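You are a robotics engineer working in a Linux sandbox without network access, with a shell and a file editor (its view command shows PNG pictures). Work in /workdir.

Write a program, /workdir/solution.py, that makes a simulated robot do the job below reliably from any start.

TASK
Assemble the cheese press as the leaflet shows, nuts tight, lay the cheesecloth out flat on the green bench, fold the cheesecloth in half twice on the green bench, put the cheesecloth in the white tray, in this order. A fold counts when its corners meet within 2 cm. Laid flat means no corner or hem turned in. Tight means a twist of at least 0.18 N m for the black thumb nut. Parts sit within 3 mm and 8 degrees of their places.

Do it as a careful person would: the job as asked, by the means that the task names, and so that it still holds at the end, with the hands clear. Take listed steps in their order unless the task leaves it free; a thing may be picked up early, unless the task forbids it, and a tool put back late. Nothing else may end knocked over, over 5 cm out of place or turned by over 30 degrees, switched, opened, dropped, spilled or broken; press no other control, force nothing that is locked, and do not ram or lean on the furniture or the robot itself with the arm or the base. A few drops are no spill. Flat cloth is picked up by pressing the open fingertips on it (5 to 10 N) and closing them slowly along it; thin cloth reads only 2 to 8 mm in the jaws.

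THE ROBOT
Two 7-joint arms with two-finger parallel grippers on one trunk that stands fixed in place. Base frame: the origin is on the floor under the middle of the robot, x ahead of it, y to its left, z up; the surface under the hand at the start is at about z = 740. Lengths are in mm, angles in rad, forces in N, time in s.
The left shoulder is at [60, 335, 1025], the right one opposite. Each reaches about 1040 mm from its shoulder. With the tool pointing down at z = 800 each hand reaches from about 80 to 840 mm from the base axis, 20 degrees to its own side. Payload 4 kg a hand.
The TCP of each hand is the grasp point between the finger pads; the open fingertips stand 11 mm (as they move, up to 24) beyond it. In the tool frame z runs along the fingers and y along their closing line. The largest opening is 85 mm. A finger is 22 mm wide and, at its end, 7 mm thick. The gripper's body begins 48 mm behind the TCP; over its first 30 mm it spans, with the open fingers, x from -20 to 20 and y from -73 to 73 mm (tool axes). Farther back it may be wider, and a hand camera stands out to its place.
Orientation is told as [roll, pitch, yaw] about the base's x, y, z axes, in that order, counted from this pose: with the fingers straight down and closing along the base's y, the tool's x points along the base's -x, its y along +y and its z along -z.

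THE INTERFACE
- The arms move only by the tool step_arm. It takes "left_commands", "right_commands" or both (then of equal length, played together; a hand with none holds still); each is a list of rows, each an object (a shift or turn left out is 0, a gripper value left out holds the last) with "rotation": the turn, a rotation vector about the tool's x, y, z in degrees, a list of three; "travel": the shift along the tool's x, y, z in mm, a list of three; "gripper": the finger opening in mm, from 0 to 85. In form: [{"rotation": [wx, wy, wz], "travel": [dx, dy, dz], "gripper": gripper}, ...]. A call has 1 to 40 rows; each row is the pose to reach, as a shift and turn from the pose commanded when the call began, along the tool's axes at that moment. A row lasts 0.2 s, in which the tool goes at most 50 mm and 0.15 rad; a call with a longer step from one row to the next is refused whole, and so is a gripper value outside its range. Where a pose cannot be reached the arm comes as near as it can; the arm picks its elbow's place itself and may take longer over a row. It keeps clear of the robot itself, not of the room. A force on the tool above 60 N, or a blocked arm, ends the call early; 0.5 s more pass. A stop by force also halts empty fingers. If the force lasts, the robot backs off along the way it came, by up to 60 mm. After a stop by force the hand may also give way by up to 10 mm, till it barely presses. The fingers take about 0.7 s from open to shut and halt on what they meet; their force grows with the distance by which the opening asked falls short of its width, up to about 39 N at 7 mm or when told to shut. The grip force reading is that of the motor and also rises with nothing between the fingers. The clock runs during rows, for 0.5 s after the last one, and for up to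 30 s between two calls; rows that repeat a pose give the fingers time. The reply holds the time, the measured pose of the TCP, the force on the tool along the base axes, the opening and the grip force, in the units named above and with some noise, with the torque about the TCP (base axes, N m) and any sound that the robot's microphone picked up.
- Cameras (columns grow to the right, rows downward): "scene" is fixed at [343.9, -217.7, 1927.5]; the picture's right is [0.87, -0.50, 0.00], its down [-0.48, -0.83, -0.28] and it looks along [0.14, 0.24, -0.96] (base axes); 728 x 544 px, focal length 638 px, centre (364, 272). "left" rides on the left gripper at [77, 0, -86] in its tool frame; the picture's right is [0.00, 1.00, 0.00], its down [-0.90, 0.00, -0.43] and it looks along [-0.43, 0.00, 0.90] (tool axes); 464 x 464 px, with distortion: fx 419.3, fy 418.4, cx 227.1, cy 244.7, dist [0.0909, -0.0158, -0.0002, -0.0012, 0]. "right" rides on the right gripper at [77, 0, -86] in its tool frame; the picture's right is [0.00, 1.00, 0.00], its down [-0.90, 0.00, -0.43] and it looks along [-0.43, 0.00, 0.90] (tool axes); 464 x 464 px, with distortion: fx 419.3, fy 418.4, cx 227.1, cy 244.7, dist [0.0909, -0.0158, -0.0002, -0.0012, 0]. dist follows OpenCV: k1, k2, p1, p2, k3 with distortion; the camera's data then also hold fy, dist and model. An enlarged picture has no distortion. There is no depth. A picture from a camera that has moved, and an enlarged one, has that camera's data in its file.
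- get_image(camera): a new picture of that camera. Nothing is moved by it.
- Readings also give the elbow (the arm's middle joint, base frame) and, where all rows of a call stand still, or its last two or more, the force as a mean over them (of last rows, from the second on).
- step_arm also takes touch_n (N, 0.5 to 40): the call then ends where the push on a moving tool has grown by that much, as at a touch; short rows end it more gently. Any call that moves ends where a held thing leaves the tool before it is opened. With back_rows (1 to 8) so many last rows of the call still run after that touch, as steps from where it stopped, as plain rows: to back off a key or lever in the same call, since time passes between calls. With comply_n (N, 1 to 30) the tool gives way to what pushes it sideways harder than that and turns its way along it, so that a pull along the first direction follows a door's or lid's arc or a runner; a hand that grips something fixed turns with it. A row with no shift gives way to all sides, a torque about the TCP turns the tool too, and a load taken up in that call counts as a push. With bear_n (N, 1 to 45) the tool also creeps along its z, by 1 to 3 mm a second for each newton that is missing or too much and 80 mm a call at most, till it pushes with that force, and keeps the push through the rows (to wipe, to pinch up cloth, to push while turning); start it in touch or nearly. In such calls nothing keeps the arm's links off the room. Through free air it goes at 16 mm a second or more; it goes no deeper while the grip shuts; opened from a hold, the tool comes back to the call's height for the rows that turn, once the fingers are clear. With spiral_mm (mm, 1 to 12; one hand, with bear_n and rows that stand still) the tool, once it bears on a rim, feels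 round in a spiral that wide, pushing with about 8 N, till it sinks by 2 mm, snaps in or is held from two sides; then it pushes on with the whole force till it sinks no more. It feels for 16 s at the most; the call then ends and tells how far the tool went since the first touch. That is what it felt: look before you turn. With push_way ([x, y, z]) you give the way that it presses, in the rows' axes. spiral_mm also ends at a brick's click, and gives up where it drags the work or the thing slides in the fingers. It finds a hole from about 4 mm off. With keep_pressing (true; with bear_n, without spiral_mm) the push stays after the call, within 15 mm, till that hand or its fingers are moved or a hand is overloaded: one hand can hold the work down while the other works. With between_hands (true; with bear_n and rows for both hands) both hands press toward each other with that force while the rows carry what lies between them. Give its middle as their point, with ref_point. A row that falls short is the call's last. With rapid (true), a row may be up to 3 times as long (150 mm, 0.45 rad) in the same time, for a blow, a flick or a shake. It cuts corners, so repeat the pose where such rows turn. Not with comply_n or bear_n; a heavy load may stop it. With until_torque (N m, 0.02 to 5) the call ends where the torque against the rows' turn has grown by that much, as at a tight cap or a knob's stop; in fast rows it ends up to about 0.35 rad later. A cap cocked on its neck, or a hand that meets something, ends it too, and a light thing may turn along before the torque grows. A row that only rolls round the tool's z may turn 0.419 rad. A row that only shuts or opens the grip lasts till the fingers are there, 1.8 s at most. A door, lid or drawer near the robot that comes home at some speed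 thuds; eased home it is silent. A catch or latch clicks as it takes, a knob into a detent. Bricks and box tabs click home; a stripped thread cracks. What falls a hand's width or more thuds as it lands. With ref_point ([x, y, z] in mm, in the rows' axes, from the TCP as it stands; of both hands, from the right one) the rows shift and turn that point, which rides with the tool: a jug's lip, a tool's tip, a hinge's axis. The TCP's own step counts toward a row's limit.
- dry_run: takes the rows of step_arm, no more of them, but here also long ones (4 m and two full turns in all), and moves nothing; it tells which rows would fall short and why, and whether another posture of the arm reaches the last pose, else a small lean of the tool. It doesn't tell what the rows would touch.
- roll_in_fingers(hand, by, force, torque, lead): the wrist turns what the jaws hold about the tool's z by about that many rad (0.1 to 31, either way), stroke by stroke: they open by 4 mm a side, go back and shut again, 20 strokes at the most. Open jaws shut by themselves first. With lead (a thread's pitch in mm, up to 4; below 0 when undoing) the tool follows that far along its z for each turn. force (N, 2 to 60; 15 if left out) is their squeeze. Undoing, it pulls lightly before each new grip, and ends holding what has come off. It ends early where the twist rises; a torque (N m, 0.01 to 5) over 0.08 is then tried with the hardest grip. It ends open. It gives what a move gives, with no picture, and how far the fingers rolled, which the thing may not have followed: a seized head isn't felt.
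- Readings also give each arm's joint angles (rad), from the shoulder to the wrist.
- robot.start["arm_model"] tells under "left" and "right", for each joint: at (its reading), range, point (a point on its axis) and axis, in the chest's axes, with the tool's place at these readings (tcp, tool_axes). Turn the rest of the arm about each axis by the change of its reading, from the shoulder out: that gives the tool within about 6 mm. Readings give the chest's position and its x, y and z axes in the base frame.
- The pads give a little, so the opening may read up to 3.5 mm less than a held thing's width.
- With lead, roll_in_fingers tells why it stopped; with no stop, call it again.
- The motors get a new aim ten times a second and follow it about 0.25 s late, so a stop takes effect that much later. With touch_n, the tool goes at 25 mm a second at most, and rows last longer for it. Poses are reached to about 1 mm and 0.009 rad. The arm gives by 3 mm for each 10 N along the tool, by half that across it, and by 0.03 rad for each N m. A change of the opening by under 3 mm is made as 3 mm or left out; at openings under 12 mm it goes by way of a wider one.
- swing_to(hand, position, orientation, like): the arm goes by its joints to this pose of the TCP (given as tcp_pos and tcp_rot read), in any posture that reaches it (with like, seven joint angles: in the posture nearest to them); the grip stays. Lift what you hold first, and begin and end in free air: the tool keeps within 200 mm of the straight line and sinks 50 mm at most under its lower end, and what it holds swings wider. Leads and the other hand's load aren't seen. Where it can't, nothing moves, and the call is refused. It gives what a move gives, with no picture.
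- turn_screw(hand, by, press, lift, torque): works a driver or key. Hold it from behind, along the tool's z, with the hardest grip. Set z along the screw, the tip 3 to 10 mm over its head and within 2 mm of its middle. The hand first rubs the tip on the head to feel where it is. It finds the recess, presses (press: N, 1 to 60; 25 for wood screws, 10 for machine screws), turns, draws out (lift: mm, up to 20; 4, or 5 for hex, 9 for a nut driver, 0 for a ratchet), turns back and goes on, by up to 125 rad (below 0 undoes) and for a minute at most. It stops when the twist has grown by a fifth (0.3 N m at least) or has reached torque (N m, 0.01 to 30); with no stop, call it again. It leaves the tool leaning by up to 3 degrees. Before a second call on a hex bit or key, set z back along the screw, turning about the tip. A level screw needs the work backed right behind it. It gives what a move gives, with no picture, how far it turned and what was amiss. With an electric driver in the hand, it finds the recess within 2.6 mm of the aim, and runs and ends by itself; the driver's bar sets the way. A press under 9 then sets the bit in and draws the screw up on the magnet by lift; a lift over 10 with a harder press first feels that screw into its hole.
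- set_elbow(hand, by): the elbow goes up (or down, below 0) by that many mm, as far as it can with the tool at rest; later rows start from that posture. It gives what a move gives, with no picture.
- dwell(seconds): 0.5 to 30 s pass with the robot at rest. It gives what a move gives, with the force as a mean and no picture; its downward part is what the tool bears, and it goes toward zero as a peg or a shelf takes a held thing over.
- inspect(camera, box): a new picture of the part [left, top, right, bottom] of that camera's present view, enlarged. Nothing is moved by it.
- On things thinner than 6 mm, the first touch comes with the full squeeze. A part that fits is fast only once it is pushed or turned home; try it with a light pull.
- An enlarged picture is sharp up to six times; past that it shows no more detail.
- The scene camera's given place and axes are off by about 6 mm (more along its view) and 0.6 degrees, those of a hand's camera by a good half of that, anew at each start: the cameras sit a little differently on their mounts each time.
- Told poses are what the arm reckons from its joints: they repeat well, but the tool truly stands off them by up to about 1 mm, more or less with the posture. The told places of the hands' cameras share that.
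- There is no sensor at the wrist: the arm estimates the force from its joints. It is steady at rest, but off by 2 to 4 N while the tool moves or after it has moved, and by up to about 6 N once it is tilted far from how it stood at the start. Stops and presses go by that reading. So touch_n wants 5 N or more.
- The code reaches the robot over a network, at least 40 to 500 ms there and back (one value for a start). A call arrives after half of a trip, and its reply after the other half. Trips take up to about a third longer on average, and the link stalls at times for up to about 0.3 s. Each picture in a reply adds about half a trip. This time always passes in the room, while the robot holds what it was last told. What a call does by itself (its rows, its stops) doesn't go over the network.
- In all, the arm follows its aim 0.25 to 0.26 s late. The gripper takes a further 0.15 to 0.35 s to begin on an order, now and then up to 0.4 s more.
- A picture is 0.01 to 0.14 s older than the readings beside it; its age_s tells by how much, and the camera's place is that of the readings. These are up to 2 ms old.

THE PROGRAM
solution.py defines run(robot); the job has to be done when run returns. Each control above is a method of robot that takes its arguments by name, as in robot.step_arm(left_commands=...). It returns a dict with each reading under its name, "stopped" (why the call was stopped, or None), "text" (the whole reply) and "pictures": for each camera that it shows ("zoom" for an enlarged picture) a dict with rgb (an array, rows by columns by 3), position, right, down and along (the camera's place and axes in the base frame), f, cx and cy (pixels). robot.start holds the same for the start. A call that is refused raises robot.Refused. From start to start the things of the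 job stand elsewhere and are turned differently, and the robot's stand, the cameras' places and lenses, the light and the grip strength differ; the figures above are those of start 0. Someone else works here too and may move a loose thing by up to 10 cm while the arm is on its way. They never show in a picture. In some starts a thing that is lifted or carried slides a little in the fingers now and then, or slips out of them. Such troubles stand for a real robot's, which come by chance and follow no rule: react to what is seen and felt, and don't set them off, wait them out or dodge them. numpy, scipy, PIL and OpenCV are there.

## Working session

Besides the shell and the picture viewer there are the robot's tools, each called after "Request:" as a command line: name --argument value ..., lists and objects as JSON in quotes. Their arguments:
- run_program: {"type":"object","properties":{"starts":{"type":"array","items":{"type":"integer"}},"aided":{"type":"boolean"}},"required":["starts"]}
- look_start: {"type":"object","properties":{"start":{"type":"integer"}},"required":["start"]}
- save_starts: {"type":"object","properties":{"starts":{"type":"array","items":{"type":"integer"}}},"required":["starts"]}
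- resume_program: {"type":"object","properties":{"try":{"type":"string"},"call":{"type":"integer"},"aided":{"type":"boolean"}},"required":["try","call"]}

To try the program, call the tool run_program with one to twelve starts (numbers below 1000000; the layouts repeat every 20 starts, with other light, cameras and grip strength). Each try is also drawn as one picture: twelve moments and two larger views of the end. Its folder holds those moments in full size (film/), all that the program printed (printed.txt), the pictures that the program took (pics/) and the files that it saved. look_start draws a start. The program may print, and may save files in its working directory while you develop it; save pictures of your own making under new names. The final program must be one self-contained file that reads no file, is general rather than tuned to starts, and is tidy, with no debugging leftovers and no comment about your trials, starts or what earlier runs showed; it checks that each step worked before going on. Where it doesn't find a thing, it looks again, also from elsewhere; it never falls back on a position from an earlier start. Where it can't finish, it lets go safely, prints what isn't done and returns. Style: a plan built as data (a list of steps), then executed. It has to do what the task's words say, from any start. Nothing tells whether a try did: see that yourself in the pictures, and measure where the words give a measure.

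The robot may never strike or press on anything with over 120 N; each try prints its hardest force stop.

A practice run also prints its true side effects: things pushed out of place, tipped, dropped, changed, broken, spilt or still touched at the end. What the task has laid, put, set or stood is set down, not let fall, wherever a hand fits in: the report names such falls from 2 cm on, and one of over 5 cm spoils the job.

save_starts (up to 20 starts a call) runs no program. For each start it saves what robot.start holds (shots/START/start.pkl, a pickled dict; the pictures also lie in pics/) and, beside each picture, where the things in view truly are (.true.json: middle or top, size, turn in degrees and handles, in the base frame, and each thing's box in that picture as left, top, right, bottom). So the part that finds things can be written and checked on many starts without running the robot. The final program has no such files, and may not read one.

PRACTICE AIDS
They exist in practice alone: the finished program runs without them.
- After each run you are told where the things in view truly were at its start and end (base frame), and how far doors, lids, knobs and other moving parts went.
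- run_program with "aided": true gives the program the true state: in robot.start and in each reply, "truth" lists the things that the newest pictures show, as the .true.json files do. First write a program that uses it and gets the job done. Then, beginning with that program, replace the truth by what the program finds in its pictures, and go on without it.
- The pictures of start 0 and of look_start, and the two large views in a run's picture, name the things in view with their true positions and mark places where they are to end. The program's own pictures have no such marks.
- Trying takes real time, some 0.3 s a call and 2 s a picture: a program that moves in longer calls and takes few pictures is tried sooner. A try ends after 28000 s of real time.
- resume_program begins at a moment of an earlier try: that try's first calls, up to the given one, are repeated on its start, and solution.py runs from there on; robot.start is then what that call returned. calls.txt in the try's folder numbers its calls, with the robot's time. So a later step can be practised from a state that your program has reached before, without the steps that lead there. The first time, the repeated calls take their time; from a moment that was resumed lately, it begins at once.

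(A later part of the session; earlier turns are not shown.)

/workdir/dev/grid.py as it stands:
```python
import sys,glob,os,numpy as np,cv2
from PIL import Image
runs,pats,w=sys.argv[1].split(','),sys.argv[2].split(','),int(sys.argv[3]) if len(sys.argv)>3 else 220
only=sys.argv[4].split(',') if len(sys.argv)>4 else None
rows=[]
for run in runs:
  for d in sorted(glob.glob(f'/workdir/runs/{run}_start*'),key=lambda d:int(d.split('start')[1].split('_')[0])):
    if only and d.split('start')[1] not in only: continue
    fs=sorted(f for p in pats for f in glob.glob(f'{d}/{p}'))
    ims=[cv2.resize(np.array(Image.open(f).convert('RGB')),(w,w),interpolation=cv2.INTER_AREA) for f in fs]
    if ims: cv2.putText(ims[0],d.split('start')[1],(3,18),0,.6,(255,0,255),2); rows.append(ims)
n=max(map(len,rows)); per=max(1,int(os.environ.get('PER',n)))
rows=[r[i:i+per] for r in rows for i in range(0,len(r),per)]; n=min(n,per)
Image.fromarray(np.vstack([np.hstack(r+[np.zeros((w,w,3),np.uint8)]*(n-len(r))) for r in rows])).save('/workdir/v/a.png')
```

Request:
run_program --starts '[213,233,74,94,76,60,63]' --aided true

```text
start 213: the program ran to its end; ended at 301 s after 116 calls; force stops 1, the hardest at 60 N; side effects: none; picture: runs/056_start213/film.png
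truly, at the start (base frame, mm): cheese press base middle [640.0, 304.0, 810.0], turned -148.0 degrees; cheese hoop middle [421.0, 391.0, 775.0], turned 24.0 degrees; wooden follower middle [395.0, 248.0, 784.0], turned 89.0 degrees; press bar middle [312.0, 312.0, 766.0], turned -88.0 degrees; black thumb nut middle [290.0, 170.0, 757.0], turned 18.0 degrees; black thumb nut middle [415.0, 147.0, 757.0], turned 173.0 degrees; cheesecloth middle [509.0, -70.0, 751.0], its own corners [[639.0, -145.0, 741.0], [651.0, 20.0, 741.0], [358.0, 10.0, 741.0], [401.0, -207.0, 741.0]], 59% lying open; green bench top [663.0, -170.0, 740.0], turned -90.0 degrees; cloth tray top [595.0, -349.0, 744.0], turned -102.0 degrees; white tray middle [595.0, -349.0, 755.0], turned -102.0 degrees; press parts board middle [383.0, 280.0, 748.0], turned -88.0 degrees
truly, at the end (base frame, mm): cheese press base middle [640.0, 304.0, 810.0], turned -148.0 degrees; cheese hoop middle [421.0, 391.0, 775.0], turned 24.0 degrees; wooden follower middle [395.0, 248.0, 784.0], turned 89.0 degrees; press bar middle [312.0, 312.0, 766.0], turned -88.0 degrees; black thumb nut middle [290.0, 170.0, 757.0], turned 18.0 degrees; black thumb nut middle [415.0, 147.0, 757.0], turned 173.0 degrees; cheesecloth middle [593.0, -342.0, 747.0], its own corners [[536.0, -263.0, 757.0], [535.0, -239.0, 745.0], [541.0, -242.0, 746.0], [540.0, -269.0, 754.0]], 28% lying open; green bench top [663.0, -170.0, 740.0], turned -90.0 degrees; cloth tray top [595.0, -349.0, 744.0], turned -102.0 degrees; brown shorts middle [661.0, -632.0, 772.0], its own corners (two of the hem, then the upper outer ends) [[618.0, -593.0, 741.0], [638.0, -699.0, 741.0], [666.0, -710.0, 763.0], [575.0, -600.0, 741.0]], the middle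 of its top edge [675.0, -712.0, 791.0], 21% lying open; white tray middle [595.0, -349.0, 755.0], turned -102.0 degrees; press parts board middle [383.0, 280.0, 748.0], turned -88.0 degrees

start 233: the program ran to its end; ended at 61 s after 18 calls; force stops 0; side effects: none; picture: runs/056_start233/film.png
truly, at the start (base frame, mm): cheese press base middle [640.0, 304.0, 810.0], turned -148.0 degrees; cheese hoop middle [421.0, 391.0, 775.0], turned 24.0 degrees; wooden follower middle [395.0, 248.0, 784.0], turned 89.0 degrees; press bar middle [312.0, 312.0, 766.0], turned -88.0 degrees; black thumb nut middle [290.0, 170.0, 757.0], turned 18.0 degrees; black thumb nut middle [415.0, 147.0, 757.0], turned 173.0 degrees; cheesecloth middle [509.0, -70.0, 751.0], its own corners [[639.0, -145.0, 741.0], [651.0, 20.0, 741.0], [358.0, 10.0, 741.0], [401.0, -207.0, 741.0]], 59% lying open; green bench top [663.0, -170.0, 740.0], turned -90.0 degrees; cloth tray top [595.0, -349.0, 744.0], turned -102.0 degrees; press parts board middle [383.0, 280.0, 748.0], turned -88.0 degrees; white tray middle [595.0, -349.0, 755.0], turned -102.0 degrees; cheese press leaflet middle [915.0, -67.0, 873.0], turned -91.0 degrees
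truly, at the end (base frame, mm): cheese press base middle [640.0, 304.0, 810.0], turned -148.0 degrees; cheese hoop middle [421.0, 391.0, 775.0], turned 24.0 degrees; wooden follower middle [395.0, 248.0, 784.0], turned 89.0 degrees; press bar middle [312.0, 312.0, 766.0], turned -88.0 degrees; black thumb nut middle [290.0, 170.0, 757.0], turned 18.0 degrees; black thumb nut middle [415.0, 147.0, 757.0], turned 173.0 degrees; cheesecloth middle [509.0, -70.0, 751.0], its own corners [[639.0, -145.0, 741.0], [651.0, 20.0, 741.0], [358.0, 10.0, 741.0], [401.0, -207.0, 741.0]], 59% lying open; green bench top [663.0, -170.0, 740.0], turned -90.0 degrees; cloth tray top [595.0, -349.0, 744.0], turned -102.0 degrees; brown shorts middle [661.0, -632.0, 772.0], its own corners (two of the hem, then the upper outer ends) [[618.0, -593.0, 741.0], [638.0, -699.0, 741.0], [666.0, -710.0, 763.0], [575.0, -600.0, 741.0]], the middle of its top edge [675.0, -712.0, 791.0], 21% lying open; white tray middle [595.0, -349.0, 755.0], turned -102.0 degrees; press parts board middle [383.0, 280.0, 748.0], turned -88.0 degrees

start 74: the program ran to its end; ended at 284 s after 116 calls; force stops 0; side effects: none; picture: runs/056_start74/film.png
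truly, at the start (base frame, mm): cheese press base middle [592.0, 342.0, 810.0], turned -40.0 degrees; cheese hoop middle [401.0, 391.0, 775.0], turned 178.0 degrees; wooden follower middle [389.0, 296.0, 784.0], turned -90.0 degrees; press bar middle [279.0, 356.0, 766.0], turned -90.0 degrees; black thumb nut middle [256.0, 187.0, 757.0], turned -122.0 degrees; black thumb nut middle [349.0, 216.0, 757.0], turned -90.0 degrees; cheesecloth middle [412.0, 29.0, 749.0], its own corners [[541.0, -58.0, 741.0], [555.0, 101.0, 741.0], [262.0, 113.0, 741.0], [296.0, -108.0, 741.0]], 57% lying open; green bench top [613.0, -120.0, 740.0], turned -90.0 degrees; cloth tray top [527.0, -323.0, 744.0], turned -87.0 degrees; press parts board middle [349.0, 321.0, 748.0], turned -90.0 degrees; white tray middle [527.0, -323.0, 755.0], turned -87.0 degrees
truly, at the end (base frame, mm): cheese press base middle [592.0, 342.0, 810.0], turned -40.0 degrees; cheese hoop middle [401.0, 391.0, 775.0], turned 178.0 degrees; wooden follower middle [389.0, 296.0, 784.0], turned -90.0 degrees; press bar middle [279.0, 356.0, 766.0], turned -90.0 degrees; black thumb nut middle [256.0, 187.0, 757.0], turned -122.0 degrees; black thumb nut middle [349.0, 216.0, 757.0], turned -90.0 degrees; cheesecloth middle [523.0, -314.0, 750.0], its own corners [[448.0, -269.0, 762.0], [444.0, -235.0, 745.0], [439.0, -236.0, 745.0], [446.0, -265.0, 762.0]], 26% lying open; green bench top [613.0, -120.0, 740.0], turned -90.0 degrees; cloth tray top [527.0, -323.0, 744.0], turned -87.0 degrees; brown shorts middle [611.0, -582.0, 772.0], its own corners (two of the hem, then the upper outer ends) [[568.0, -543.0, 741.0], [588.0, -649.0, 741.0], [616.0, -661.0, 763.0], [525.0, -550.0, 741.0]], the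 middle of its top edge [625.0, -662.0, 791.0], 21% lying open; press parts board middle [349.0, 321.0, 748.0], turned -90.0 degrees; white tray middle [527.0, -323.0, 755.0], turned -87.0 degrees

start 94: the program ran to its end; ended at 275 s after 114 calls; force stops 0; side effects: none; picture: runs/056_start94/film.png
truly, at the start (base frame, mm): cheese press base middle [592.0, 342.0, 810.0], turned -40.0 degrees; cheese hoop middle [401.0, 391.0, 775.0], turned 178.0 degrees; wooden follower middle [389.0, 296.0, 784.0], turned -90.0 degrees; press bar middle [279.0, 356.0, 766.0], turned -90.0 degrees; black thumb nut middle [256.0, 187.0, 757.0], turned -123.0 degrees; black thumb nut middle [349.0, 216.0, 757.0], turned -90.0 degrees; cheesecloth middle [412.0, 28.0, 749.0], its own corners [[541.0, -58.0, 741.0], [555.0, 101.0, 741.0], [262.0, 113.0, 741.0], [296.0, -108.0, 741.0]], 57% lying open; green bench top [613.0, -120.0, 740.0], turned -90.0 degrees; cloth tray top [527.0, -323.0, 744.0], turned -87.0 degrees; press parts board middle [349.0, 321.0, 748.0], turned -90.0 degrees; white tray middle [527.0, -323.0, 755.0], turned -87.0 degrees
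truly, at the end (base frame, mm): cheese press base middle [592.0, 342.0, 810.0], turned -40.0 degrees; cheese hoop middle [401.0, 391.0, 775.0], turned 178.0 degrees; wooden follower middle [389.0, 296.0, 784.0], turned -90.0 degrees; press bar middle [279.0, 356.0, 766.0], turned -90.0 degrees; black thumb nut middle [256.0, 187.0, 757.0], turned -123.0 degrees; black thumb nut middle [349.0, 216.0, 757.0], turned -90.0 degrees; cheesecloth middle [532.0, -312.0, 748.0], its own corners [[451.0, -245.0, 765.0], [466.0, -235.0, 745.0], [466.0, -234.0, 745.0], [462.0, -231.0, 760.0]], 27% lying open; green bench top [613.0, -120.0, 740.0], turned -90.0 degrees; cloth tray top [527.0, -323.0, 744.0], turned -87.0 degrees; brown shorts middle [611.0, -582.0, 772.0], its own corners (two of the hem, then the upper outer ends) [[568.0, -543.0, 741.0], [588.0, -650.0, 741.0], [616.0, -661.0, 763.0], [525.0, -550.0, 741.0]], the middle of its top edge [624.0, -662.0, 791.0], 21% lying open; press parts board middle [349.0, 321.0, 748.0], turned -90.0 degrees; white tray middle [527.0, -323.0, 755.0], turned -87.0 degrees

start 76: the program ran to its end; ended at 290 s after 114 calls; force stops 0; side effects: none; picture: runs/056_start76/film.png
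truly, at the start (base frame, mm): cheese press base middle [620.0, 285.0, 810.0], turned -95.0 degrees; cheese hoop middle [362.0, 386.0, 775.0], turned -10.0 degrees; wooden follower middle [378.0, 273.0, 784.0], turned -89.0 degrees; press bar middle [267.0, 331.0, 766.0], turned -89.0 degrees; black thumb nut middle [274.0, 191.0, 757.0], turned -89.0 degrees; black thumb nut middle [386.0, 178.0, 757.0], turned 67.0 degrees; cheesecloth middle [482.0, 20.0, 748.0], its own corners [[615.0, -100.0, 741.0], [625.0, 99.0, 741.0], [332.0, 100.0, 741.0], [369.0, -115.0, 741.0]], 59% lying open; green bench top [613.0, -120.0, 740.0], turned -90.0 degrees; cloth tray top [455.0, -320.0, 744.0], turned -83.0 degrees; press parts board middle [338.0, 298.0, 748.0], turned -89.0 degrees; white tray middle [455.0, -320.0, 755.0], turned -83.0 degrees
truly, at the end (base frame, mm): cheese press base middle [620.0, 285.0, 810.0], turned -95.0 degrees; cheese hoop middle [362.0, 386.0, 775.0], turned -10.0 degrees; wooden follower middle [378.0, 273.0, 784.0], turned -89.0 degrees; press bar middle [267.0, 331.0, 766.0], turned -89.0 degrees; black thumb nut middle [274.0, 192.0, 757.0], turned -89.0 degrees; black thumb nut middle [386.0, 178.0, 757.0], turned 67.0 degrees; cheesecloth middle [456.0, -313.0, 749.0], its own corners [[390.0, -247.0, 760.0], [374.0, -247.0, 745.0], [375.0, -244.0, 745.0], [373.0, -246.0, 762.0]], 25% lying open; green bench top [613.0, -120.0, 740.0], turned -90.0 degrees; cloth tray top [455.0, -320.0, 744.0], turned -83.0 degrees; brown shorts middle [611.0, -582.0, 772.0], its own corners (two of the hem, then the upper outer ends) [[568.0, -543.0, 741.0], [588.0, -650.0, 741.0], [616.0, -661.0, 763.0], [525.0, -550.0, 741.0]], the middle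 of its top edge [624.0, -662.0, 791.0], 21% lying open; white tray middle [455.0, -320.0, 755.0], turned -83.0 degrees; press parts board middle [338.0, 298.0, 748.0], turned -89.0 degrees

start 60: the program ran to its end; ended at 275 s after 114 calls; force stops 0; side effects: none; picture: runs/056_start60/film.png
truly, at the start (base frame, mm): cheese press base middle [691.0, 265.0, 810.0], turned 153.0 degrees; cheese hoop middle [528.0, 439.0, 774.0], turned -159.0 degrees; wooden follower middle [490.0, 300.0, 784.0], turned -90.0 degrees; press bar middle [380.0, 360.0, 766.0], turned -90.0 degrees; black thumb nut middle [342.0, 231.0, 753.0], turned 102.0 degrees; black thumb nut middle [532.0, 227.0, 757.0], turned 11.0 degrees; cheesecloth middle [504.0, -19.0, 748.0], its own corners [[641.0, -134.0, 741.0], [645.0, 66.0, 741.0], [355.0, 63.0, 741.0], [389.0, -156.0, 742.0]], 61% lying open; green bench top [713.0, -120.0, 740.0], turned -90.0 degrees; cloth tray top [678.0, -311.0, 744.0], turned -81.0 degrees; press parts board middle [450.0, 325.0, 748.0], turned -90.0 degrees; white tray middle [678.0, -311.0, 755.0], turned -81.0 degrees
truly, at the end (base frame, mm): cheese press base middle [691.0, 265.0, 810.0], turned 153.0 degrees; cheese hoop middle [528.0, 439.0, 774.0], turned -159.0 degrees; wooden follower middle [490.0, 300.0, 784.0], turned -90.0 degrees; press bar middle [380.0, 360.0, 766.0], turned -90.0 degrees; black thumb nut middle [342.0, 231.0, 753.0], turned 102.0 degrees; black thumb nut middle [532.0, 227.0, 757.0], turned 11.0 degrees; cheesecloth middle [691.0, -297.0, 748.0], its own corners [[633.0, -225.0, 758.0], [607.0, -239.0, 745.0], [609.0, -222.0, 747.0], [606.0, -230.0, 758.0]], 28% lying open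; green bench top [713.0, -120.0, 740.0], turned -90.0 degrees; cloth tray top [678.0, -311.0, 744.0], turned -81.0 degrees; brown shorts middle [711.0, -582.0, 772.0], its own corners (two of the hem, then the upper outer ends) [[668.0, -543.0, 741.0], [688.0, -650.0, 741.0], [716.0, -661.0, 763.0], [625.0, -550.0, 741.0]], the middle of its top edge [724.0, -662.0, 791.0], 21% lying open; press parts board middle [450.0, 325.0, 748.0], turned -90.0 degrees

start 63: the program ran to its end; ended at 277 s after 114 calls; force stops 0; side effects: none; picture: runs/056_start63/film.png
truly, at the start (base frame, mm): cheese press base middle [660.0, 356.0, 810.0], turned 41.0 degrees; cheese hoop middle [461.0, 489.0, 774.0], turned -166.0 degrees; wooden follower middle [446.0, 358.0, 784.0], turned -77.0 degrees; press bar middle [324.0, 395.0, 766.0], turned -87.0 degrees; black thumb nut middle [386.0, 221.0, 753.0], turned 114.0 degrees; black thumb nut middle [453.0, 243.0, 757.0], turned -112.0 degrees; cheesecloth middle [492.0, 28.0, 748.0], its own corners [[625.0, -88.0, 741.0], [639.0, 96.0, 741.0], [346.0, 119.0, 741.0], [368.0, -100.0, 741.0]], 59% lying open; green bench top [663.0, -70.0, 740.0], turned -90.0 degrees; cloth tray top [585.0, -265.0, 744.0], turned -82.0 degrees; press parts board middle [396.0, 364.0, 748.0], turned -87.0 degrees; white tray middle [585.0, -265.0, 755.0], turned -82.0 degrees
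truly, at the end (base frame, mm): cheese press base middle [660.0, 356.0, 810.0], turned 41.0 degrees; cheese hoop middle [461.0, 489.0, 774.0], turned -166.0 degrees; wooden follower middle [446.0, 358.0, 784.0], turned -77.0 degrees; press bar middle [324.0, 395.0, 766.0], turned -87.0 degrees; black thumb nut middle [386.0, 221.0, 753.0], turned 114.0 degrees; black thumb nut middle [453.0, 243.0, 757.0], turned -112.0 degrees; cheesecloth middle [591.0, -252.0, 748.0], its own corners [[495.0, -204.0, 758.0], [517.0, -181.0, 745.0], [518.0, -182.0, 746.0], [508.0, -191.0, 760.0]], 28% lying open; green bench top [663.0, -70.0, 740.0], turned -90.0 degrees; cloth tray top [585.0, -265.0, 744.0], turned -82.0 degrees; brown shorts middle [661.0, -532.0, 772.0], its own corners (two of the hem, then the upper outer ends) [[618.0, -493.0, 741.0], [638.0, -600.0, 741.0], [666.0, -611.0, 763.0], [575.0, -500.0, 741.0]], the middle of its top edge [674.0, -612.0, 791.0], 21% lying open; press parts board middle [396.0, 364.0, 748.0], turned -87.0 degrees
```

```bash
cd /workdir; cat > dev/cs3.sh <<'E'
#!/bin/bash
for d in $(ls -d /workdir/runs/$1* | sort -V); do echo "## $(basename $d) $(grep -v 'stops so far[^|]*$\|^ *q \|get_image: *$\|inspect: *$' $d/log.txt | cut -c1-${2:-110} | tr '\n' ';' | sed 's/  */ /g; s/, /,/g') $(grep -A12 Traceback $d/printed.txt | tail -4)"; done
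E
chmod +x dev/cs3.sh; dev/cs3.sh 056 120; python3 dev/grid.py 056 's*_hold.png,s*_zF?.png,s*_zT.png' 190
```

```text
## 056_start60 V {};tray err [12.8 3.7]; b [[6,9]] [[-9,-15]]; g 2.0 2.0; g 2.0 2.0; e 24 23;F0 [312,312] K [151,-157,-2] [161,158,-2] [-156,155,-2] [-163,-158,-2] open 1.0; b [] []; g 1.6 2.0; g 2.0 2.0; #72 step_arm: left hand out of reach,approached as far as the arm can: row 4 (row 4: joint 6 at its end (1 is at the ;F1 [167,323] miss [37,-17,-1] [-2,-14,0]; b [] [[9,11],[-8,-26]]; g 5.2 2.0; S 326/326 z [1,1,2,0]; g 2.9 2.0; S 171/172 z [19,1,2,37];F2 [168,154] SPREAD 161/161 x [101,-30,-31,-41] y [-53,6,25,22] z [8,1,1,11]; b []; g 11.2; S 161/161 z [7,1,1,11]; g 11.2; S 109/110 z [27,1,3,14]; g 10.8; S 28/31 z [18,5,7,18];T [171,157] SPREAD 30/32 x [20,-8,-4,-8] y [2,-9,7,0] z [18,5,7,18]; 
## 056_start63 V {'force': 9};tray err [-0.2 1.2]; b [[1,5]] [[-4,-6]]; g 2.6 2.0; g 2.3 1.7; e 17 13;F0 [311,313] K [161,-155,-2] [165,160,-2] [-155,154,-2] [-152,-161,-1] open 1.0; b [] []; g 2.0 4.0; g 2.0 2.0; #72 step_arm: right hand out of reach,approached as far as the arm can: row 4 (row 4: joint 6 at its end (1 is at the;F1 [157,317] miss [1,3,-2] [2,3,0]; b [] [[-9,-17],[-6,-18]]; g 5.9 4.0; S 276/276 z [1,1,1,2]; g 3.6 3.6; S 67/73 z [29,1,1,29];F2 [167,151] SPREAD 23/26 x [-12,8,6,-2] y [-8,4,4,0] z [13,1,1,12]; b []; g 9.9; S 24/26 z [13,1,1,12]; g 2.6; S 25/28 z [13,1,1,12]; g 3.6; S 32/34 z [18,5,6,20];T [170,152] SPREAD 32/34 x [-16,8,9,-2] y [-13,8,6,-1] z [18,5,6,20]; 
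## 056_start74 V {};tray err [-1.8 3.8]; b [[-3,8]] [[1,-6]]; g 1.6 2.0; g 1.6 2.0; e 20 13;F0 [309,309] K [158,-156,-2] [165,157,-2] [-154,144,-2] [-152,-166,-2] open 0.98; b [] []; g 2.0 5.2; g 2.0 2.0;F1 [154,313] miss [4,4,0] [3,5,0]; b [] [[-4,-12],[0,-16]]; g 5.6 7.9; S 277/277 z [1,1,1,3]; g 2.3 2.9; S 64/71 z [32,1,1,33]; !! swing_to was refused: it found no way there; nothing moved;F2 [156,151] SPREAD 30/37 x [13,-5,-11,4] y [-10,8,8,-5] z [25,1,3,30]; b []; g 2.9; S 25/38 z [31,1,3,35]; g 2.9; S 30/35 z [18,2,1,18]; g 2.9; S 34/39 z [23,5,5,22];T [154,158] SPREAD 34/38 x [2,1,-4,1] y [-18,16,16,-14] z [22,5,5,22]; 
## 056_start76 V {'opening': 30,'height': 85};tray err [-1.6 0.8]; b [[-4,4]] [[0,-4]]; g 3.6 4.7; g 2.1 2.1; e 21 16;F0 [312,313] K [163,-156,-2] [165,158,-2] [-154,149,-2] [-149,-166,-2] open 1.0; b [] []; g 2.1 6.5; g 2.1 2.1;F1 [155,315] miss [17,-2,-1] [-1,-1,1]; b [] [[0,5],[-2,-12]]; g 10.9 9.6; S 277/277 z [0,2,1,0]; g 3.9 9.6; S 145/145 z [12,1,1,25];F2 [160,143] SPREAD 30/38 x [21,-8,-7,-7] y [2,-4,2,1] z [25,1,1,28]; b []; g 12.0; S 25/37 z [29,1,1,28]; g 11.7; S 26/30 z [16,1,1,21]; g 9.6; S 17/22 z [20,5,5,22];T [157,154] SPREAD 17/22 x [12,-4,-3,-5] y [-2,-1,2,0] z [20,5,5,22]; 
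## 056_start94 V {'height': 58};tray err [-3.3 -0.1]; b [[0,9]] [[-2,-6]]; g 3.2 1.9; g 2.6 1.9; e 21 18;F0 [310,311] K [158,-153,-2] [162,161,-2] [-157,149,-2] [-153,-162,-2] open 0.99; b [] []; g 1.9 1.9; g 1.9 1.9;F1 [157,315] miss [1,1,-3] [-1,6,-1]; b [] [[-6,-17],[-5,-18]]; g 7.7 4.5; S 274/274 z [0,1,2,8]; g 4.8 2.6; S 64/73 z [20,1,2,37];F2 [163,153] SPREAD 6/18 x [0,2,1,-3] y [-1,3,0,-1] z [18,1,1,16]; b []; g 11.2; S 6/18 z [18,1,1,17]; g 8.0; S 11/21 z [19,1,1,17]; g 2.9; S 19/27 z [25,5,6,20];T [164,152] SPREAD 19/27 x [-10,5,5,0] y [-9,2,3,5] z [25,5,5,20]; 
## 056_start213 V {};tray err [-1.5 0.4]; b [[-3,8]] [[-1,-5]]; g 2.5 1.6; g 1.9 1.6; e 18 12;F0 [311,313] K [161,-157,-2] [158,158,-2] [-160,146,-2] [-153,-161,-2] open 1.0; b [] []; g 4.0 2.8; g 1.9 1.6;F1 [155,320] miss [4,-13,0] [-3,-7,1]; b [] [[-2,-15],[-15,-19]]; #82 step_arm: stops so far: 1,the hardest at 60 N | stopped in row 7 (right hand): the force on the tool passed its l; g 3.1 4.0; S 279/279 z [0,2,1,6]; g 3.1 4.0; S 80/87 z [30,2,1,36];F2 [158,161] SPREAD 22/22 x [10,-10,-7,8] y [0,-1,9,-7] z [12,2,1,6]; b []; g 3.1; S 21/21 z [12,2,1,7]; g 2.8; S 23/24 z [11,2,1,8]; g 2.8; S 30/32 z [18,5,6,14];T [156,165] SPREAD 30/32 x [0,-6,1,5] y [-10,13,12,-15] z [17,5,6,14]; 
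## 056_start233 V {'opening': 30};TROUBLE the tray cannot be made out; 
```

View /workdir/v/a.png

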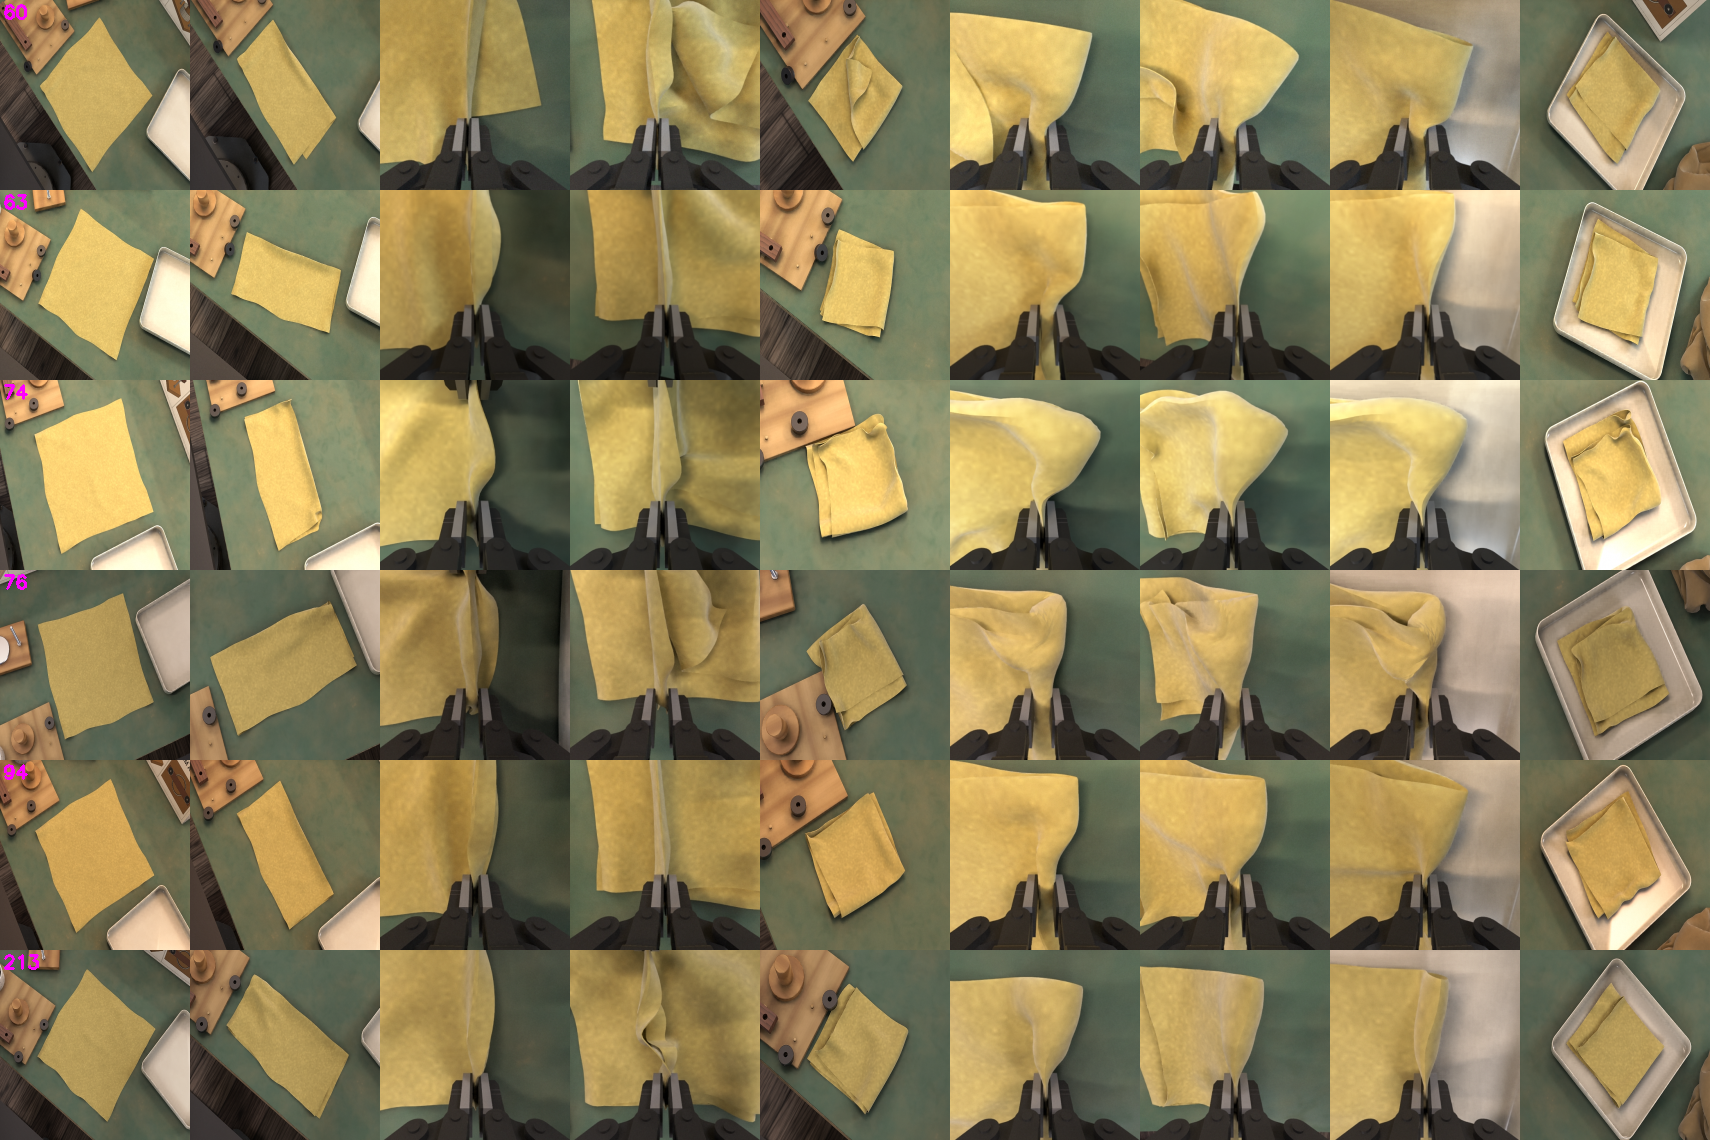

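```bash
cd /workdir; for r in 044 045 046 047 048 049 050 051 052 053 054; do d=$(ls -d runs/${r}_* | head -1); echo "$r $(ls -d runs/${r}_* | wc -l) $(sed -n '/^def run/,$p' $d/solution.py | grep -o 'fold_[a-z0-9_]*\|transfer[a-z0-9_]*' | sort -u | tr '\n' ' ') $(grep '^VAR' $d/solution.py | cut -c1-260)"; done; grep -n '^def ' dev/nip_old.py
```

```text
044 1  
045 1  
046 7 fold_flip fold_h fold_mid fold_wide  VAR=dict(zip(range(73,200,20),'abcdefg'))
047 7 fold_h fold_mid transfer  VAR=dict(zip((213,233,253,74,94,89,109),[(13,8,48,'R1'),(13,20,48,'E1'),(13,35,48,'R1'),(26,20,48,'E2'),(7,20,48,'E1'),(13,20,80,'E2'),(26,8,48,'P2')]))
048 7 fold_h fold_mid transfer  VAR=dict(zip((213,233,253,74,94,173,76),[(12,16,5,'E1'),(12,26,5,'E1'),(22,20,5,'R1'),(12,20,7,'R1'),(22,26,7,'E1'),(12,26,7,'R1'),(12,20,4,'E1')]))
049 7 fold_h fold_mid transfer  VAR=dict(zip((213,233,253,74,94,173,76),[(12,16,5,'E1'),(12,26,5,'E1'),(22,20,5,'R1'),(12,20,7,'R1'),(22,26,7,'E1'),(12,26,7,'R1'),(12,20,4,'E1')]))
050 7 fold_h fold_mid transfer  VAR=dict(zip((213,233,253,74,94,173,76),[(38,0,36,'hover'),(38,0,36,'press'),(18,15,36,'press'),(45,10,36,'hover'),(45,10,30,'press'),(18,0,48,'press'),(38,22,36,'press')]))
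051 7 fold_h fold_mid transfer  VAR=dict(zip((213,233,253,74,94,173,76),[(30,48,76,0,5),(30,48,84,50,5),(22,48,76,44,5),(38,48,66,0,5),(30,64,76,44,5),(30,64,70,70,5),(22,64,70,0,3)]))
052 7 fold_h fold_mid transfer  VAR=dict(zip((213,233,253,74,94,193,76),[(30,48,3,40),(30,48,3,80),(30,48,20,60),(22,48,10,80),(38,48,10,60),(22,40,40,60),(30,40,10,100)]))
053 7 fold_h fold_s transfer  VAR=dict(zip((213,233,253,74,94,193,76),[((3,0),(34,142),(7,0),None),((12,0),(34,142),(13,0),78),((5,.55),(34,142),(7,.5),45),((12,0),(48,143),(7,.5),None),((5,.55),(34,128),(13,0),78),((5,.55),(70,142),(7,0),45),((3,0,56),(48,143),(10,.7),None)]))
054 7 fold_one fold_two transfer  VAR=dict(zip((213,233,253,74,94,193,76),[(3,(0,0),('left',0,0)),(1,(-3,0),('right',-3,0)),(3,(3,0),('right',3,0)),(0,(0,.6),('left',0,.6)),(3,(-3,.6),('right',-3,.6)),(8,(6,.6),('left',6,.6)),(0,(0,0,30),('right',0,0,32))]))
1:def zs(job,tag,cam='right'):
3:def report(job,tag):
5:def Q(job): print(' q',*[job.arms.joints(h).round(1).tolist() for h in HANDS])
6:def axes(s): return [at_height(c,BENCH) for c in s.corners],s.frame.R[:,0],s.frame.R[:,1]
7:def variant():
9:def flatrep(tag):
12:def line(lane,held,half,x,z,out,roll=0.0,splay=None):
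14:def spread_side(job,s,lane):
27:def stretch_pair(job,A,B,by=14,inset=9,yaws=None):
34:def fold_h(job,s,strip,op=48,half=128,depth=24,drag=50,roll=.55,side=0):
47:def state2(job,tag,s,cam):
49:def brush(job,nips,op,way,force=6):
57:def opened(nip,hand,op,up=0):
59:def state3(job,tag,s,cam):
61:def shut(job,nip,hand,a,b,force=None,up=1):
71:def fold_mid(job,s,fin,op,lift,drag,nop=70,inset=18,far='right',near='left'):
95:def transfer(job,s,tray,spine,D,land=104):
```

```bash
cd /workdir; cat dev/nip_old.py | sed -n 1,106p
```

```text
def zs(job,tag,cam='right'):
    r=job.arms.call('get_image',camera=cam); _k[0]+=1; Image.fromarray(r['pictures'][cam]['rgb'][90:410,67:387]).save(f's{_k[0]:02d}_{tag}.png')
def report(job,tag):
    s=see_cloth(job); K=truecorners(); D=K-K.mean(0); D=D@s.frame.R; print(tag,I(s.size),'SPREAD',spreadof(K),'x',I(D[:,0]),'y',I(D[:,1]),'z',I(K[:,2]-740)); return s
def Q(job): print(' q',*[job.arms.joints(h).round(1).tolist() for h in HANDS])
def axes(s): return [at_height(c,BENCH) for c in s.corners],s.frame.R[:,0],s.frame.R[:,1]
def variant():
    f='/workdir/dev/counter'; v=int(open(f).read()); open(f,'w').write(str(v+1)); return v
def flatrep(tag):
    K=truecorners(); F=Frame((K[0]+K[1])/2,about_z(heading(K[1]-K[0])-PI/2)); L=F.local(K)
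    print(tag,'w',round(norm(K[1]-K[0])),'K2',I(L[2]),'K3',I(L[3]))
def line(lane,held,half,x,z,out,roll=0.0,splay=None):
    return {h:Nip(lane.place(vec(x,half*SIDE[h],z)),lane.yaw+out,n.camera,n.splay if splay is None else splay).pose(h,roll) for h,n in held.items()}
def spread_side(job,s,lane):
    C=dict(zip(HANDS,s.corners[2:])); N={}
    for h in HANDS:
        o=s.corner_way(C[h])-SIDE[h]*PI/4+PI
        N[h]=Nip(at_height(C[h],BENCH)+along(o-SIDE[h]*PI/2)*6,o,-SIDE[h])
    held=scoop(job,N,40,7,3); half=CLOTH/2-36
    near=lane.local((held['left'].point+held['right'].point)/2)[0]
    def L(x,z,d=0,r=0): return {h:Nip(lane.place(vec(x,(half-d)*SIDE[h],z)),lane.yaw+SIDE[h]*PI/2,-SIDE[h],-r).pose(h) for h in HANDS}
    carry(job,posed(held,0,36),speed=100)
    carry(job,L(near+40,135,5),L(40,320),L(200,320,0,.2),speed=200,rest=1); check_holding(job)
    carry(job,L(200,296,0,.2),L(-20,46),L(-70,13),L(-141,11),speed=150,rest=1)
    carry(job,L(-146,3),speed=80)
    open_along(job,{h:lane.R[:,1]*SIDE[h] for h in HANDS},46); lift_off(job); zs(job,'s'); flatrep('s0')
def stretch_pair(job,A,B,by=14,inset=9,yaws=None):
    """left presses at A, right at B"""
    g=job.arms; u=unit(at_height(A-B,0)); P={'left':A,'right':B}
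    N={h:tips_at(h,at_height(P[h],BENCH),easy_yaw(h,P[h])) for h in HANDS}
    come_over(job,N,0); carry(job,*[{h:N[h].shifted(UP*z) for h in HANDS} for z in(20,8,3)],grip=0)
    g.play({h:[g.aim[h]]*4 for h in HANDS},bear_n=5)
    g.play({h:[g.aim[h].shifted(u*SIDE[h]*by*k/5) for k in(1,2,3,4,5,5)] for h in HANDS},bear_n=5); lift_off(job)
def fold_h(job,s,strip,op=48,half=128,depth=24,drag=50,roll=.55,side=0):
    g=job.arms; o=s.frame.yaw
    l,r=(np.mean(s.span(0,y),axis=0) for y in(122,-122)); a=(heading(l-r)-PI/2+o)/2
    F=Frame(at_height((l+r)/2,BENCH+2),about_z(a)); held={h:Nip(F.place(vec(0,half*SIDE[h],0)),a,-SIDE[h]) for h in HANDS}
    pinch(job,held,op,8)
    half+=2; L=CLOTH/2+8-depth; end=CLOTH/4-depth
    carry(job,line(F,held,half,0,23,0),line(F,held,half,0,188,0),speed=130); check_holding(job)
    P=lambda back,z,sh=0: line(strip,held,half,end-back,z,0,-roll*sh)
    carry(job,P(L+drag,190),speed=130,rest=2); check_holding(job)
    carry(job,P(L+drag,L+15),P(20+.6*drag,45,.7),P(12,12,1),P(0,8,1),speed=120,rest=1)
    ah=strip.R[:,0]
    open_along(job,dict.fromkeys(HANDS,ah+UP*math.sin(roll)),30)
    g.move_both({h:[g.aim[h].shifted(ah*14),within_reach(h,g.aim[h].shifted(ah*24+UP*30))] for h in HANDS},speed=100)
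def state2(job,tag,s,cam):
    zs(job,tag,cam); K=truecorners(); D=(K-K.mean(0))@s.frame.R; print(' ',tag,'x',I(D[:,0]),'y',I(D[:,1]),'z',I(K[:,2]-740))
def brush(job,nips,op,way,force=6):
    g=job.arms
    P={h:n.pose(h) for h,n in nips.items()}
    P={h:p.shifted(UP*11*math.sin(norm(p.lean))+p.frame.R[:,2]*(TIP-fingertip(op))) for h,p in P.items()}
    carry(job,*[{h:P[h].shifted(UP*z) for h in P} for z in(30,8,4,1)],grip=op)
    g.play({h:[g.aim[h]]*4 for h in P},bear_n=force)
    g.play({h:[g.aim[h].shifted(way*k/6) for k in(1,2,3,4,5,6,6)] for h in P},bear_n=force)
    lift_off(job,P,20)
def opened(nip,hand,op,up=0):
    p=nip.moved(0,up).pose(hand); return p.shifted(UP*11*math.sin(norm(p.lean))+p.frame.R[:,2]*(TIP-fingertip(op)))
def state3(job,tag,s,cam):
    zs(job,tag,cam); K=truecorners(); D=s.frame.local(K); print(' ',tag,'x',I(D[:,0]),'y',I(D[:,1]),'z',I(K[:,2]-740))
def shut(job,nip,hand,a,b,force=None,up=1):
    g=job.arms; G=[*np.linspace(a,max(b,14),math.ceil((a-max(b,14))/6)+1)[1:]]+[b]*(4 if b==0 else 2); at=a
    for _ in range(4):
        if force:
            off=g.aim[hand].p-opened(nip,hand,at).p
            P=[opened(nip,hand,x) for x in G]; P=[p.shifted(off+p.frame.R[:,2]*0.3*(fingertip(x)-fingertip(at))) for p,x in zip(P,G)]
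            r=g.play({hand:P},G,bear_n=force)
        else: r=g.play({hand:[opened(nip,hand,x,up) for x in G]},G)
        if not r: return
        at=g.gap(hand); G=[x for x in G if x<at-3 or x==b]
def fold_mid(job,s,fin,op,lift,drag,nop=70,inset=18,far='right',near='left'):
    g=job.arms; C,X,Y=axes(s); o=s.frame.yaw-PI/2
    m=np.mean([np.mean(s.frame.local(np.array(s.span(1,x)))[:,1]) for x in(-45,0,45)]); E,F=(at_height(p,BENCH+2) for p in s.span(0,m))
    E,F=(p+Y*(m-s.frame.local(p)[1]) for p in(E,F))
    held={far:Nip(F-X*fin,o,1,.27),near:Nip(E+X*inset,o,-1,.28)}
    at=lambda h,d: Nip(held[h].point+X*d,o,held[h].camera,held[h].splay)
    come_over(job,posed(held),nop); carry(job,{near:opened(held[near],near,nop,45)})
    pinch(job,{far:held[far]},op,8)
    for d in(0,drag/2,drag):
        carry(job,{far:at(far,d).moved(0,lift).pose(far),near:opened(at(near,d),near,nop,45)},speed=50); state3(job,'far',s,near)
    n=at(near,drag)
    carry(job,*[{near:opened(n,near,nop,z),far:at(far,drag).moved(0,3).pose(far)} for z in(8,4,1)],speed=80); zs(job,'mid',near)
    shut(job,n,near,nop,0)
    state3(job,'held',s,near)
    D={far:op/2,near:24}; L={h:156-D[h] for h in D}
    carry(job,{h:at(h,drag).moved(0,30).pose(h) for h in held},speed=130)
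    st=lambda x,u,z,v: {h:held[h].moved(-78+x+u*L[h],z+v*L[h]).pose(h) for h in held}
    carry(job,st(78,0,56,1),speed=130); check_holding(job); state2(job,'hang',s,near)
    carry(job,st(-57,0,56,1),speed=130,rest=2)
    carry(job,st(-57,0,22,1),st(-50,1,45,0),st(-12,1,12,0),st(0,1,6,0),speed=120,rest=1)
    g.play({h:[g.aim[h]]*3 for h in HANDS},[30]*3)
    lift_off(job); zs(job,'off',near)
    held[near]=Nip(held[near].point+X*4,o,1,-.28); held[far]=Nip(F-X*20,o,1,.24)
    return {h:n.moved(L[h]-78,-2) for h,n in held.items()},D
def transfer(job,s,tray,spine,D,land=104):
    g=job.arms; C,X,Y=axes(s); o=s.frame.yaw-PI/2; ty=wrap(tray.yaw,PI/2); T=along(ty); d=max(D.values())
    held=scoop(job,spine,d+10,7,d+3,1.5); L={h:156-D[h] for h in D}
    zs(job,'t','left')
    base={h:n.moved(7-L[h]).point for h,n in held.items()}; mid=np.mean(list(base.values()),0); turn=wrap(ty-o+PI)
    def st(m,turn,u,z,v): return {h:Nip(at_height(m,z+v*L[h])+about_z(turn)@(base[h]-mid)-along(o+turn)*u*L[h],o+turn,n.camera,n.splay).pose(h) for h,n in held.items()}
    carry(job,posed(held,0,33),speed=80)
    carry(job,st(mid+along(o)*60,0,0,800,1),speed=110); check_holding(job,held); state2(job,'h',s,'left')
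    P=lambda x,u,z,v: st(tray.p+T*x,turn,u,744+z,v)
    carry(job,st(mid+along(o)*60,turn/2,0,805,1),P(-land,0,62,1),speed=130,rest=3); check_holding(job,held)
    carry(job,P(-land,0,18,1),P(-land+45,0,-6,1),P(-117,1,48,0),P(-76,1,14,0),P(-64,1,9,0),speed=100,rest=1); state2(job,'laid',s,'left')
    g.play({h:[g.aim[h]]*3 for h in HANDS},[30]*3); lift_off(job,held,70)
```

```bash
cd /workdir; for r in 047 048 049 050 051 052 053; do for d in runs/${r}_*; do echo "$(basename $d) $(grep '^V\|^F1\|^F2\|TROUBLE' $d/log.txt | sed 's/, /,/g' | cut -c1-85 | tr '\n' ';')"; done; done | cut -c1-210
```

```text
047_start109 V (26,8,48,'P2');F1 [149,275] miss [7,-3,0] [37,7,1];F2 [200,147] SPREAD 237 x [70,96,-139,-27] y [-38,6,33,-2] z [2,5,1,12];
047_start213 V (13,8,48,'R1');F1 [157,317] miss [2,0,-2] [1,3,-1];F2 [155,171] SPREAD 107 x [29,28,-37,-20] y [37,39,-18,-57] z [1,1,1,12];
047_start233 V (13,20,48,'E1');F1 [158,317] miss [1,-1,-2] [1,4,0];F2 [172,179] SPREAD 118 x [61,-9,-43,-9] y [37,26,-4,-59] z [1,11,1,13];
047_start253 V (13,35,48,'R1');F1 [156,315] miss [3,0,-2] [1,3,-1];F2 [173,175] SPREAD 101 x [45,21,-50,-16] y [32,11,5,-48] z [1,1,1,11];
047_start74 V (26,20,48,'E2');F1 [156,316] miss [-2,-1,-2] [6,5,0];F2 [164,155] SPREAD 31 x [5,6,-17,6] y [5,9,-11,-3] z [1,6,1,1];
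047_start89 V (13,20,80,'E2');F1 [156,319] miss [4,-8,-2] [-19,-4,1];TROUBLE the left hand does not hold the cloth;
047_start94 V (7,20,48,'E1');F1 [156,315] miss [2,1,-3] [12,3,0];F2 [165,158] SPREAD 172 x [77,78,-78,-78] y [-41,57,-1,-15] z [1,5,14,19];
048_start173 V (12,26,7,'R1');F1 [156,315] miss [-1,1,-1] [1,3,0];F2 [155,153] SPREAD 13 x [-1,-4,-1,5] y [1,4,-1,-5] z [1,3,4,1];
048_start213 V (12,16,5,'E1');F1 [157,317] miss [3,-2,-2] [0,3,-1];TROUBLE the right hand does not hold the cloth;
048_start233 V (12,26,5,'E1');F1 [157,316] miss [2,1,-2] [1,7,0];F2 [159,291] SPREAD 309 x [2,0,-1,0] y [-152,157,148,-153] z [1,1,2,3];
048_start253 V (22,20,5,'R1');F1 [152,322] miss [6,-12,-1] [-2,-9,1];TROUBLE the left hand does not hold the cloth;
048_start74 V (12,20,7,'R1');F1 [154,316] miss [7,-4,-2] [-2,0,-1];TROUBLE the right hand does not hold the cloth;
048_start76 V (12,20,4,'E1');F1 [156,314] miss [1,0,-1] [2,-2,0];TROUBLE the right hand does not hold the cloth;
048_start94 V (22,26,7,'E1');F1 [157,316] miss [2,4,-2] [2,6,0];F2 [156,150] SPREAD 9 x [-2,-1,0,3] y [-1,4,-1,-3] z [1,1,3,1];
049_start173 V (12,26,7,'R1');F1 [152,321] miss [5,-13,-3] [-3,-11,1];TROUBLE the left hand does not hold the cloth;
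049_start213 V (12,16,5,'E1');F1 [157,317] miss [4,-2,-2] [-2,1,-1];TROUBLE the left hand does not hold the cloth;
049_start233 V (12,26,5,'E1');F1 [157,317] miss [0,0,-1] [1,4,-1];TROUBLE the left hand does not hold the cloth;
049_start253 V (22,20,5,'R1');F1 [155,317] miss [3,-2,-2] [3,1,0];F2 [158,157] SPREAD 73 x [20,28,-29,-20] y [13,25,-7,-30] z [1,8,1,1];
049_start74 V (12,20,7,'R1');F1 [156,316] miss [-4,0,-9] [1,6,0];F2 [165,148] SPREAD 107 x [37,48,-57,-28] y [2,-13,4,7] z [22,2,1,6];
049_start76 V (12,20,4,'E1');F1 [158,318] miss [2,-1,-1] [0,1,-1];TROUBLE the left hand does not hold the cloth;
049_start94 V (22,26,7,'E1');F1 [156,323] miss [1,-13,-2] [-11,-9,1];TROUBLE the left hand does not hold the cloth;
050_start173 V (18,0,48,'press');F1 [154,319] miss [1,-8,-1] [20,-8,1];F2 [161,163] SPREAD 72 x [41,3,-30,-14] y [2,22,-7,-17] z [4,4,1,11];
050_start213 V (38,0,36,'hover');F1 [157,316] miss [4,0,-2] [1,5,-1];F2 [156,157] SPREAD 19 x [5,-1,-4,0] y [3,9,-2,-10] z [1,2,2,1];
050_start233 V (38,0,36,'press');F1 [157,316] miss [1,-1,-3] [2,6,0];F2 [148,168] SPREAD 62 x [20,11,-19,-12] y [20,24,-11,-33] z [1,1,1,2];TROUBLE the left hand does not hold the cloth;
050_start253 V (18,15,36,'press');F1 [156,318] miss [0,-2,-1] [-1,-2,0];F2 [160,170] SPREAD 83 x [25,32,-26,-31] y [24,23,-16,-31] z [1,14,1,6];
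050_start74 V (45,10,36,'hover');F1 [159,318] miss [68,-21,1] [-1,-18,1];F2 [204,140] SPREAD 211 x [95,98,-100,-93] y [-48,1,33,15] z [1,6,1,9];TROUBLE the left hand does not hold the cloth;
050_start76 V (38,22,36,'press');F1 [158,316] miss [1,3,-1] [1,5,-1];F2 [162,173] SPREAD 77 x [24,26,-33,-17] y [22,23,-25,-20] z [1,14,1,1];
050_start94 V (45,10,30,'press');F1 [157,317] miss [-1,1,-2] [1,5,0];TROUBLE the left hand does not hold the cloth;
051_start173 V (30,64,70,70,5);F1 [154,324] miss [6,-17,-2] [-10,-15,1];F2 [161,160] SPREAD 164 x [26,90,-67,-50] y [16,30,-19,-27] z [1,7,1,10];
051_start213 V (30,48,76,0,5);F1 [156,316] miss [4,-3,-1] [-1,3,-1];F2 [156,161] SPREAD 36 x [14,6,-12,-9] y [12,12,-10,-15] z [1,1,1,2];
051_start233 V (30,48,84,50,5);F1 [155,316] miss [-8,-8,-13] [7,4,0];F2 [166,165] SPREAD 131 x [26,67,-48,-46] y [17,33,-17,-34] z [1,11,1,13];
051_start253 V (22,48,76,44,5);F1 [155,317] miss [2,-3,-1] [0,0,-1];TROUBLE the left hand does not hold the cloth;
051_start74 V (38,48,66,0,5);F1 [156,316] miss [-1,2,0] [2,6,0];F2 [153,162] SPREAD 54 x [15,16,-19,-12] y [-6,26,1,-21] z [1,7,1,5];
051_start76 V (22,64,70,0,3);F1 [158,317] miss [-1,4,-1] [0,4,0];F2 [154,173] SPREAD 87 x [20,34,-29,-25] y [29,27,-18,-37] z [1,12,1,4];
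051_start94 V (30,64,76,44,5);F1 [157,317] miss [3,0,-4] [-1,3,-1];F2 [153,162] SPREAD 64 x [17,19,-23,-13] y [-10,31,2,-23] z [1,1,1,4];
052_start193 V (22,40,40,60);F1 [156,316] miss [2,-6,-13] [-4,4,-1];TROUBLE the left hand does not hold the cloth;
052_start213 V (30,48,3,40);F1 [153,325] miss [-3,-20,-15] [4,-11,1];F2 [152,167] SPREAD 79 x [26,22,-40,-8] y [28,30,-14,-44] z [1,2,1,10];
052_start233 V (30,48,3,80);F1 [155,316] miss [1,1,0] [23,-3,0];F2 [154,157] SPREAD 92 x [-14,27,6,-19] y [-9,32,26,-48] z [1,1,1,1];
052_start253 V (30,48,20,60);F1 [152,321] miss [1,-15,-10] [0,-9,1];F2 [155,165] SPREAD 44 x [3,-4,9,-8] y [6,10,12,-28] z [1,13,5,1];
052_start74 V (22,48,10,80);F1 [156,317] miss [0,-2,-1] [9,0,-1];F2 [161,158] SPREAD 25 x [-1,5,0,-3] y [9,11,-7,-12] z [1,2,3,1];
052_start76 V (30,40,10,100);F1 [158,316] miss [-3,3,0] [2,6,0];F2 [162,162] SPREAD 199 x [17,113,-72,-58] y [4,56,-19,-41] z [1,6,1,10];
052_start94 V (38,48,10,60);F1 [157,317] miss [0,1,-3] [1,6,-1];F2 [164,153] SPREAD 46 x [6,3,4,-14] y [4,13,13,-29] z [1,1,2,1];TROUBLE the left hand does not hold the cloth;
053_start193 V ((5,0.55),(70,142),(7,0),45);TROUBLE the left hand does not hold the cloth;
053_start213 V ((3,0),(34,142),(7,0),None);TROUBLE the right hand does not hold the cloth;
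053_start233 V ((12,0),(34,142),(13,0),78);F1 [156,319] miss [9,-4,0] [1,-11,1];F2 [133,138] SPREAD 231 x [135,-56,-44,-35] y [-84,-25,36,73] z [16,1,3,1];
053_start253 V ((5,0.55),(34,142),(7,0.5),45);F1 [154,315] miss [-2,-5,-1] [0,-3,0];F2 [157,174] SPREAD 79 x [16,-22,-8,14] y [30,-39,-12,21] z [1,1,8,1];
053_start74 V ((12,0),(48,143),(7,0.5),None);F1 [156,320] miss [4,-6,0] [0,-7,1];F2 [165,163] SPREAD 43 x [11,-28,8,9] y [2,-12,13,-2] z [15,6,15,10];
053_start76 V ((3,0,56),(48,143),(10,0.7),None);F1 [165,316] miss [1,12,0] [32,9,-7];F2 [171,162] SPREAD 69 x [29,-30,-2,3] y [12,-23,6,5] z [6,1,1,4];
053_start94 V ((5,0.55),(34,128),(13,0),78);F1 [156,319] miss [6,-5,-1] [0,-5,1];F2 [183,157] SPREAD 76 x [38,-39,-14,15] y [-7,-3,13,-3] z [2,1,5,6];
```

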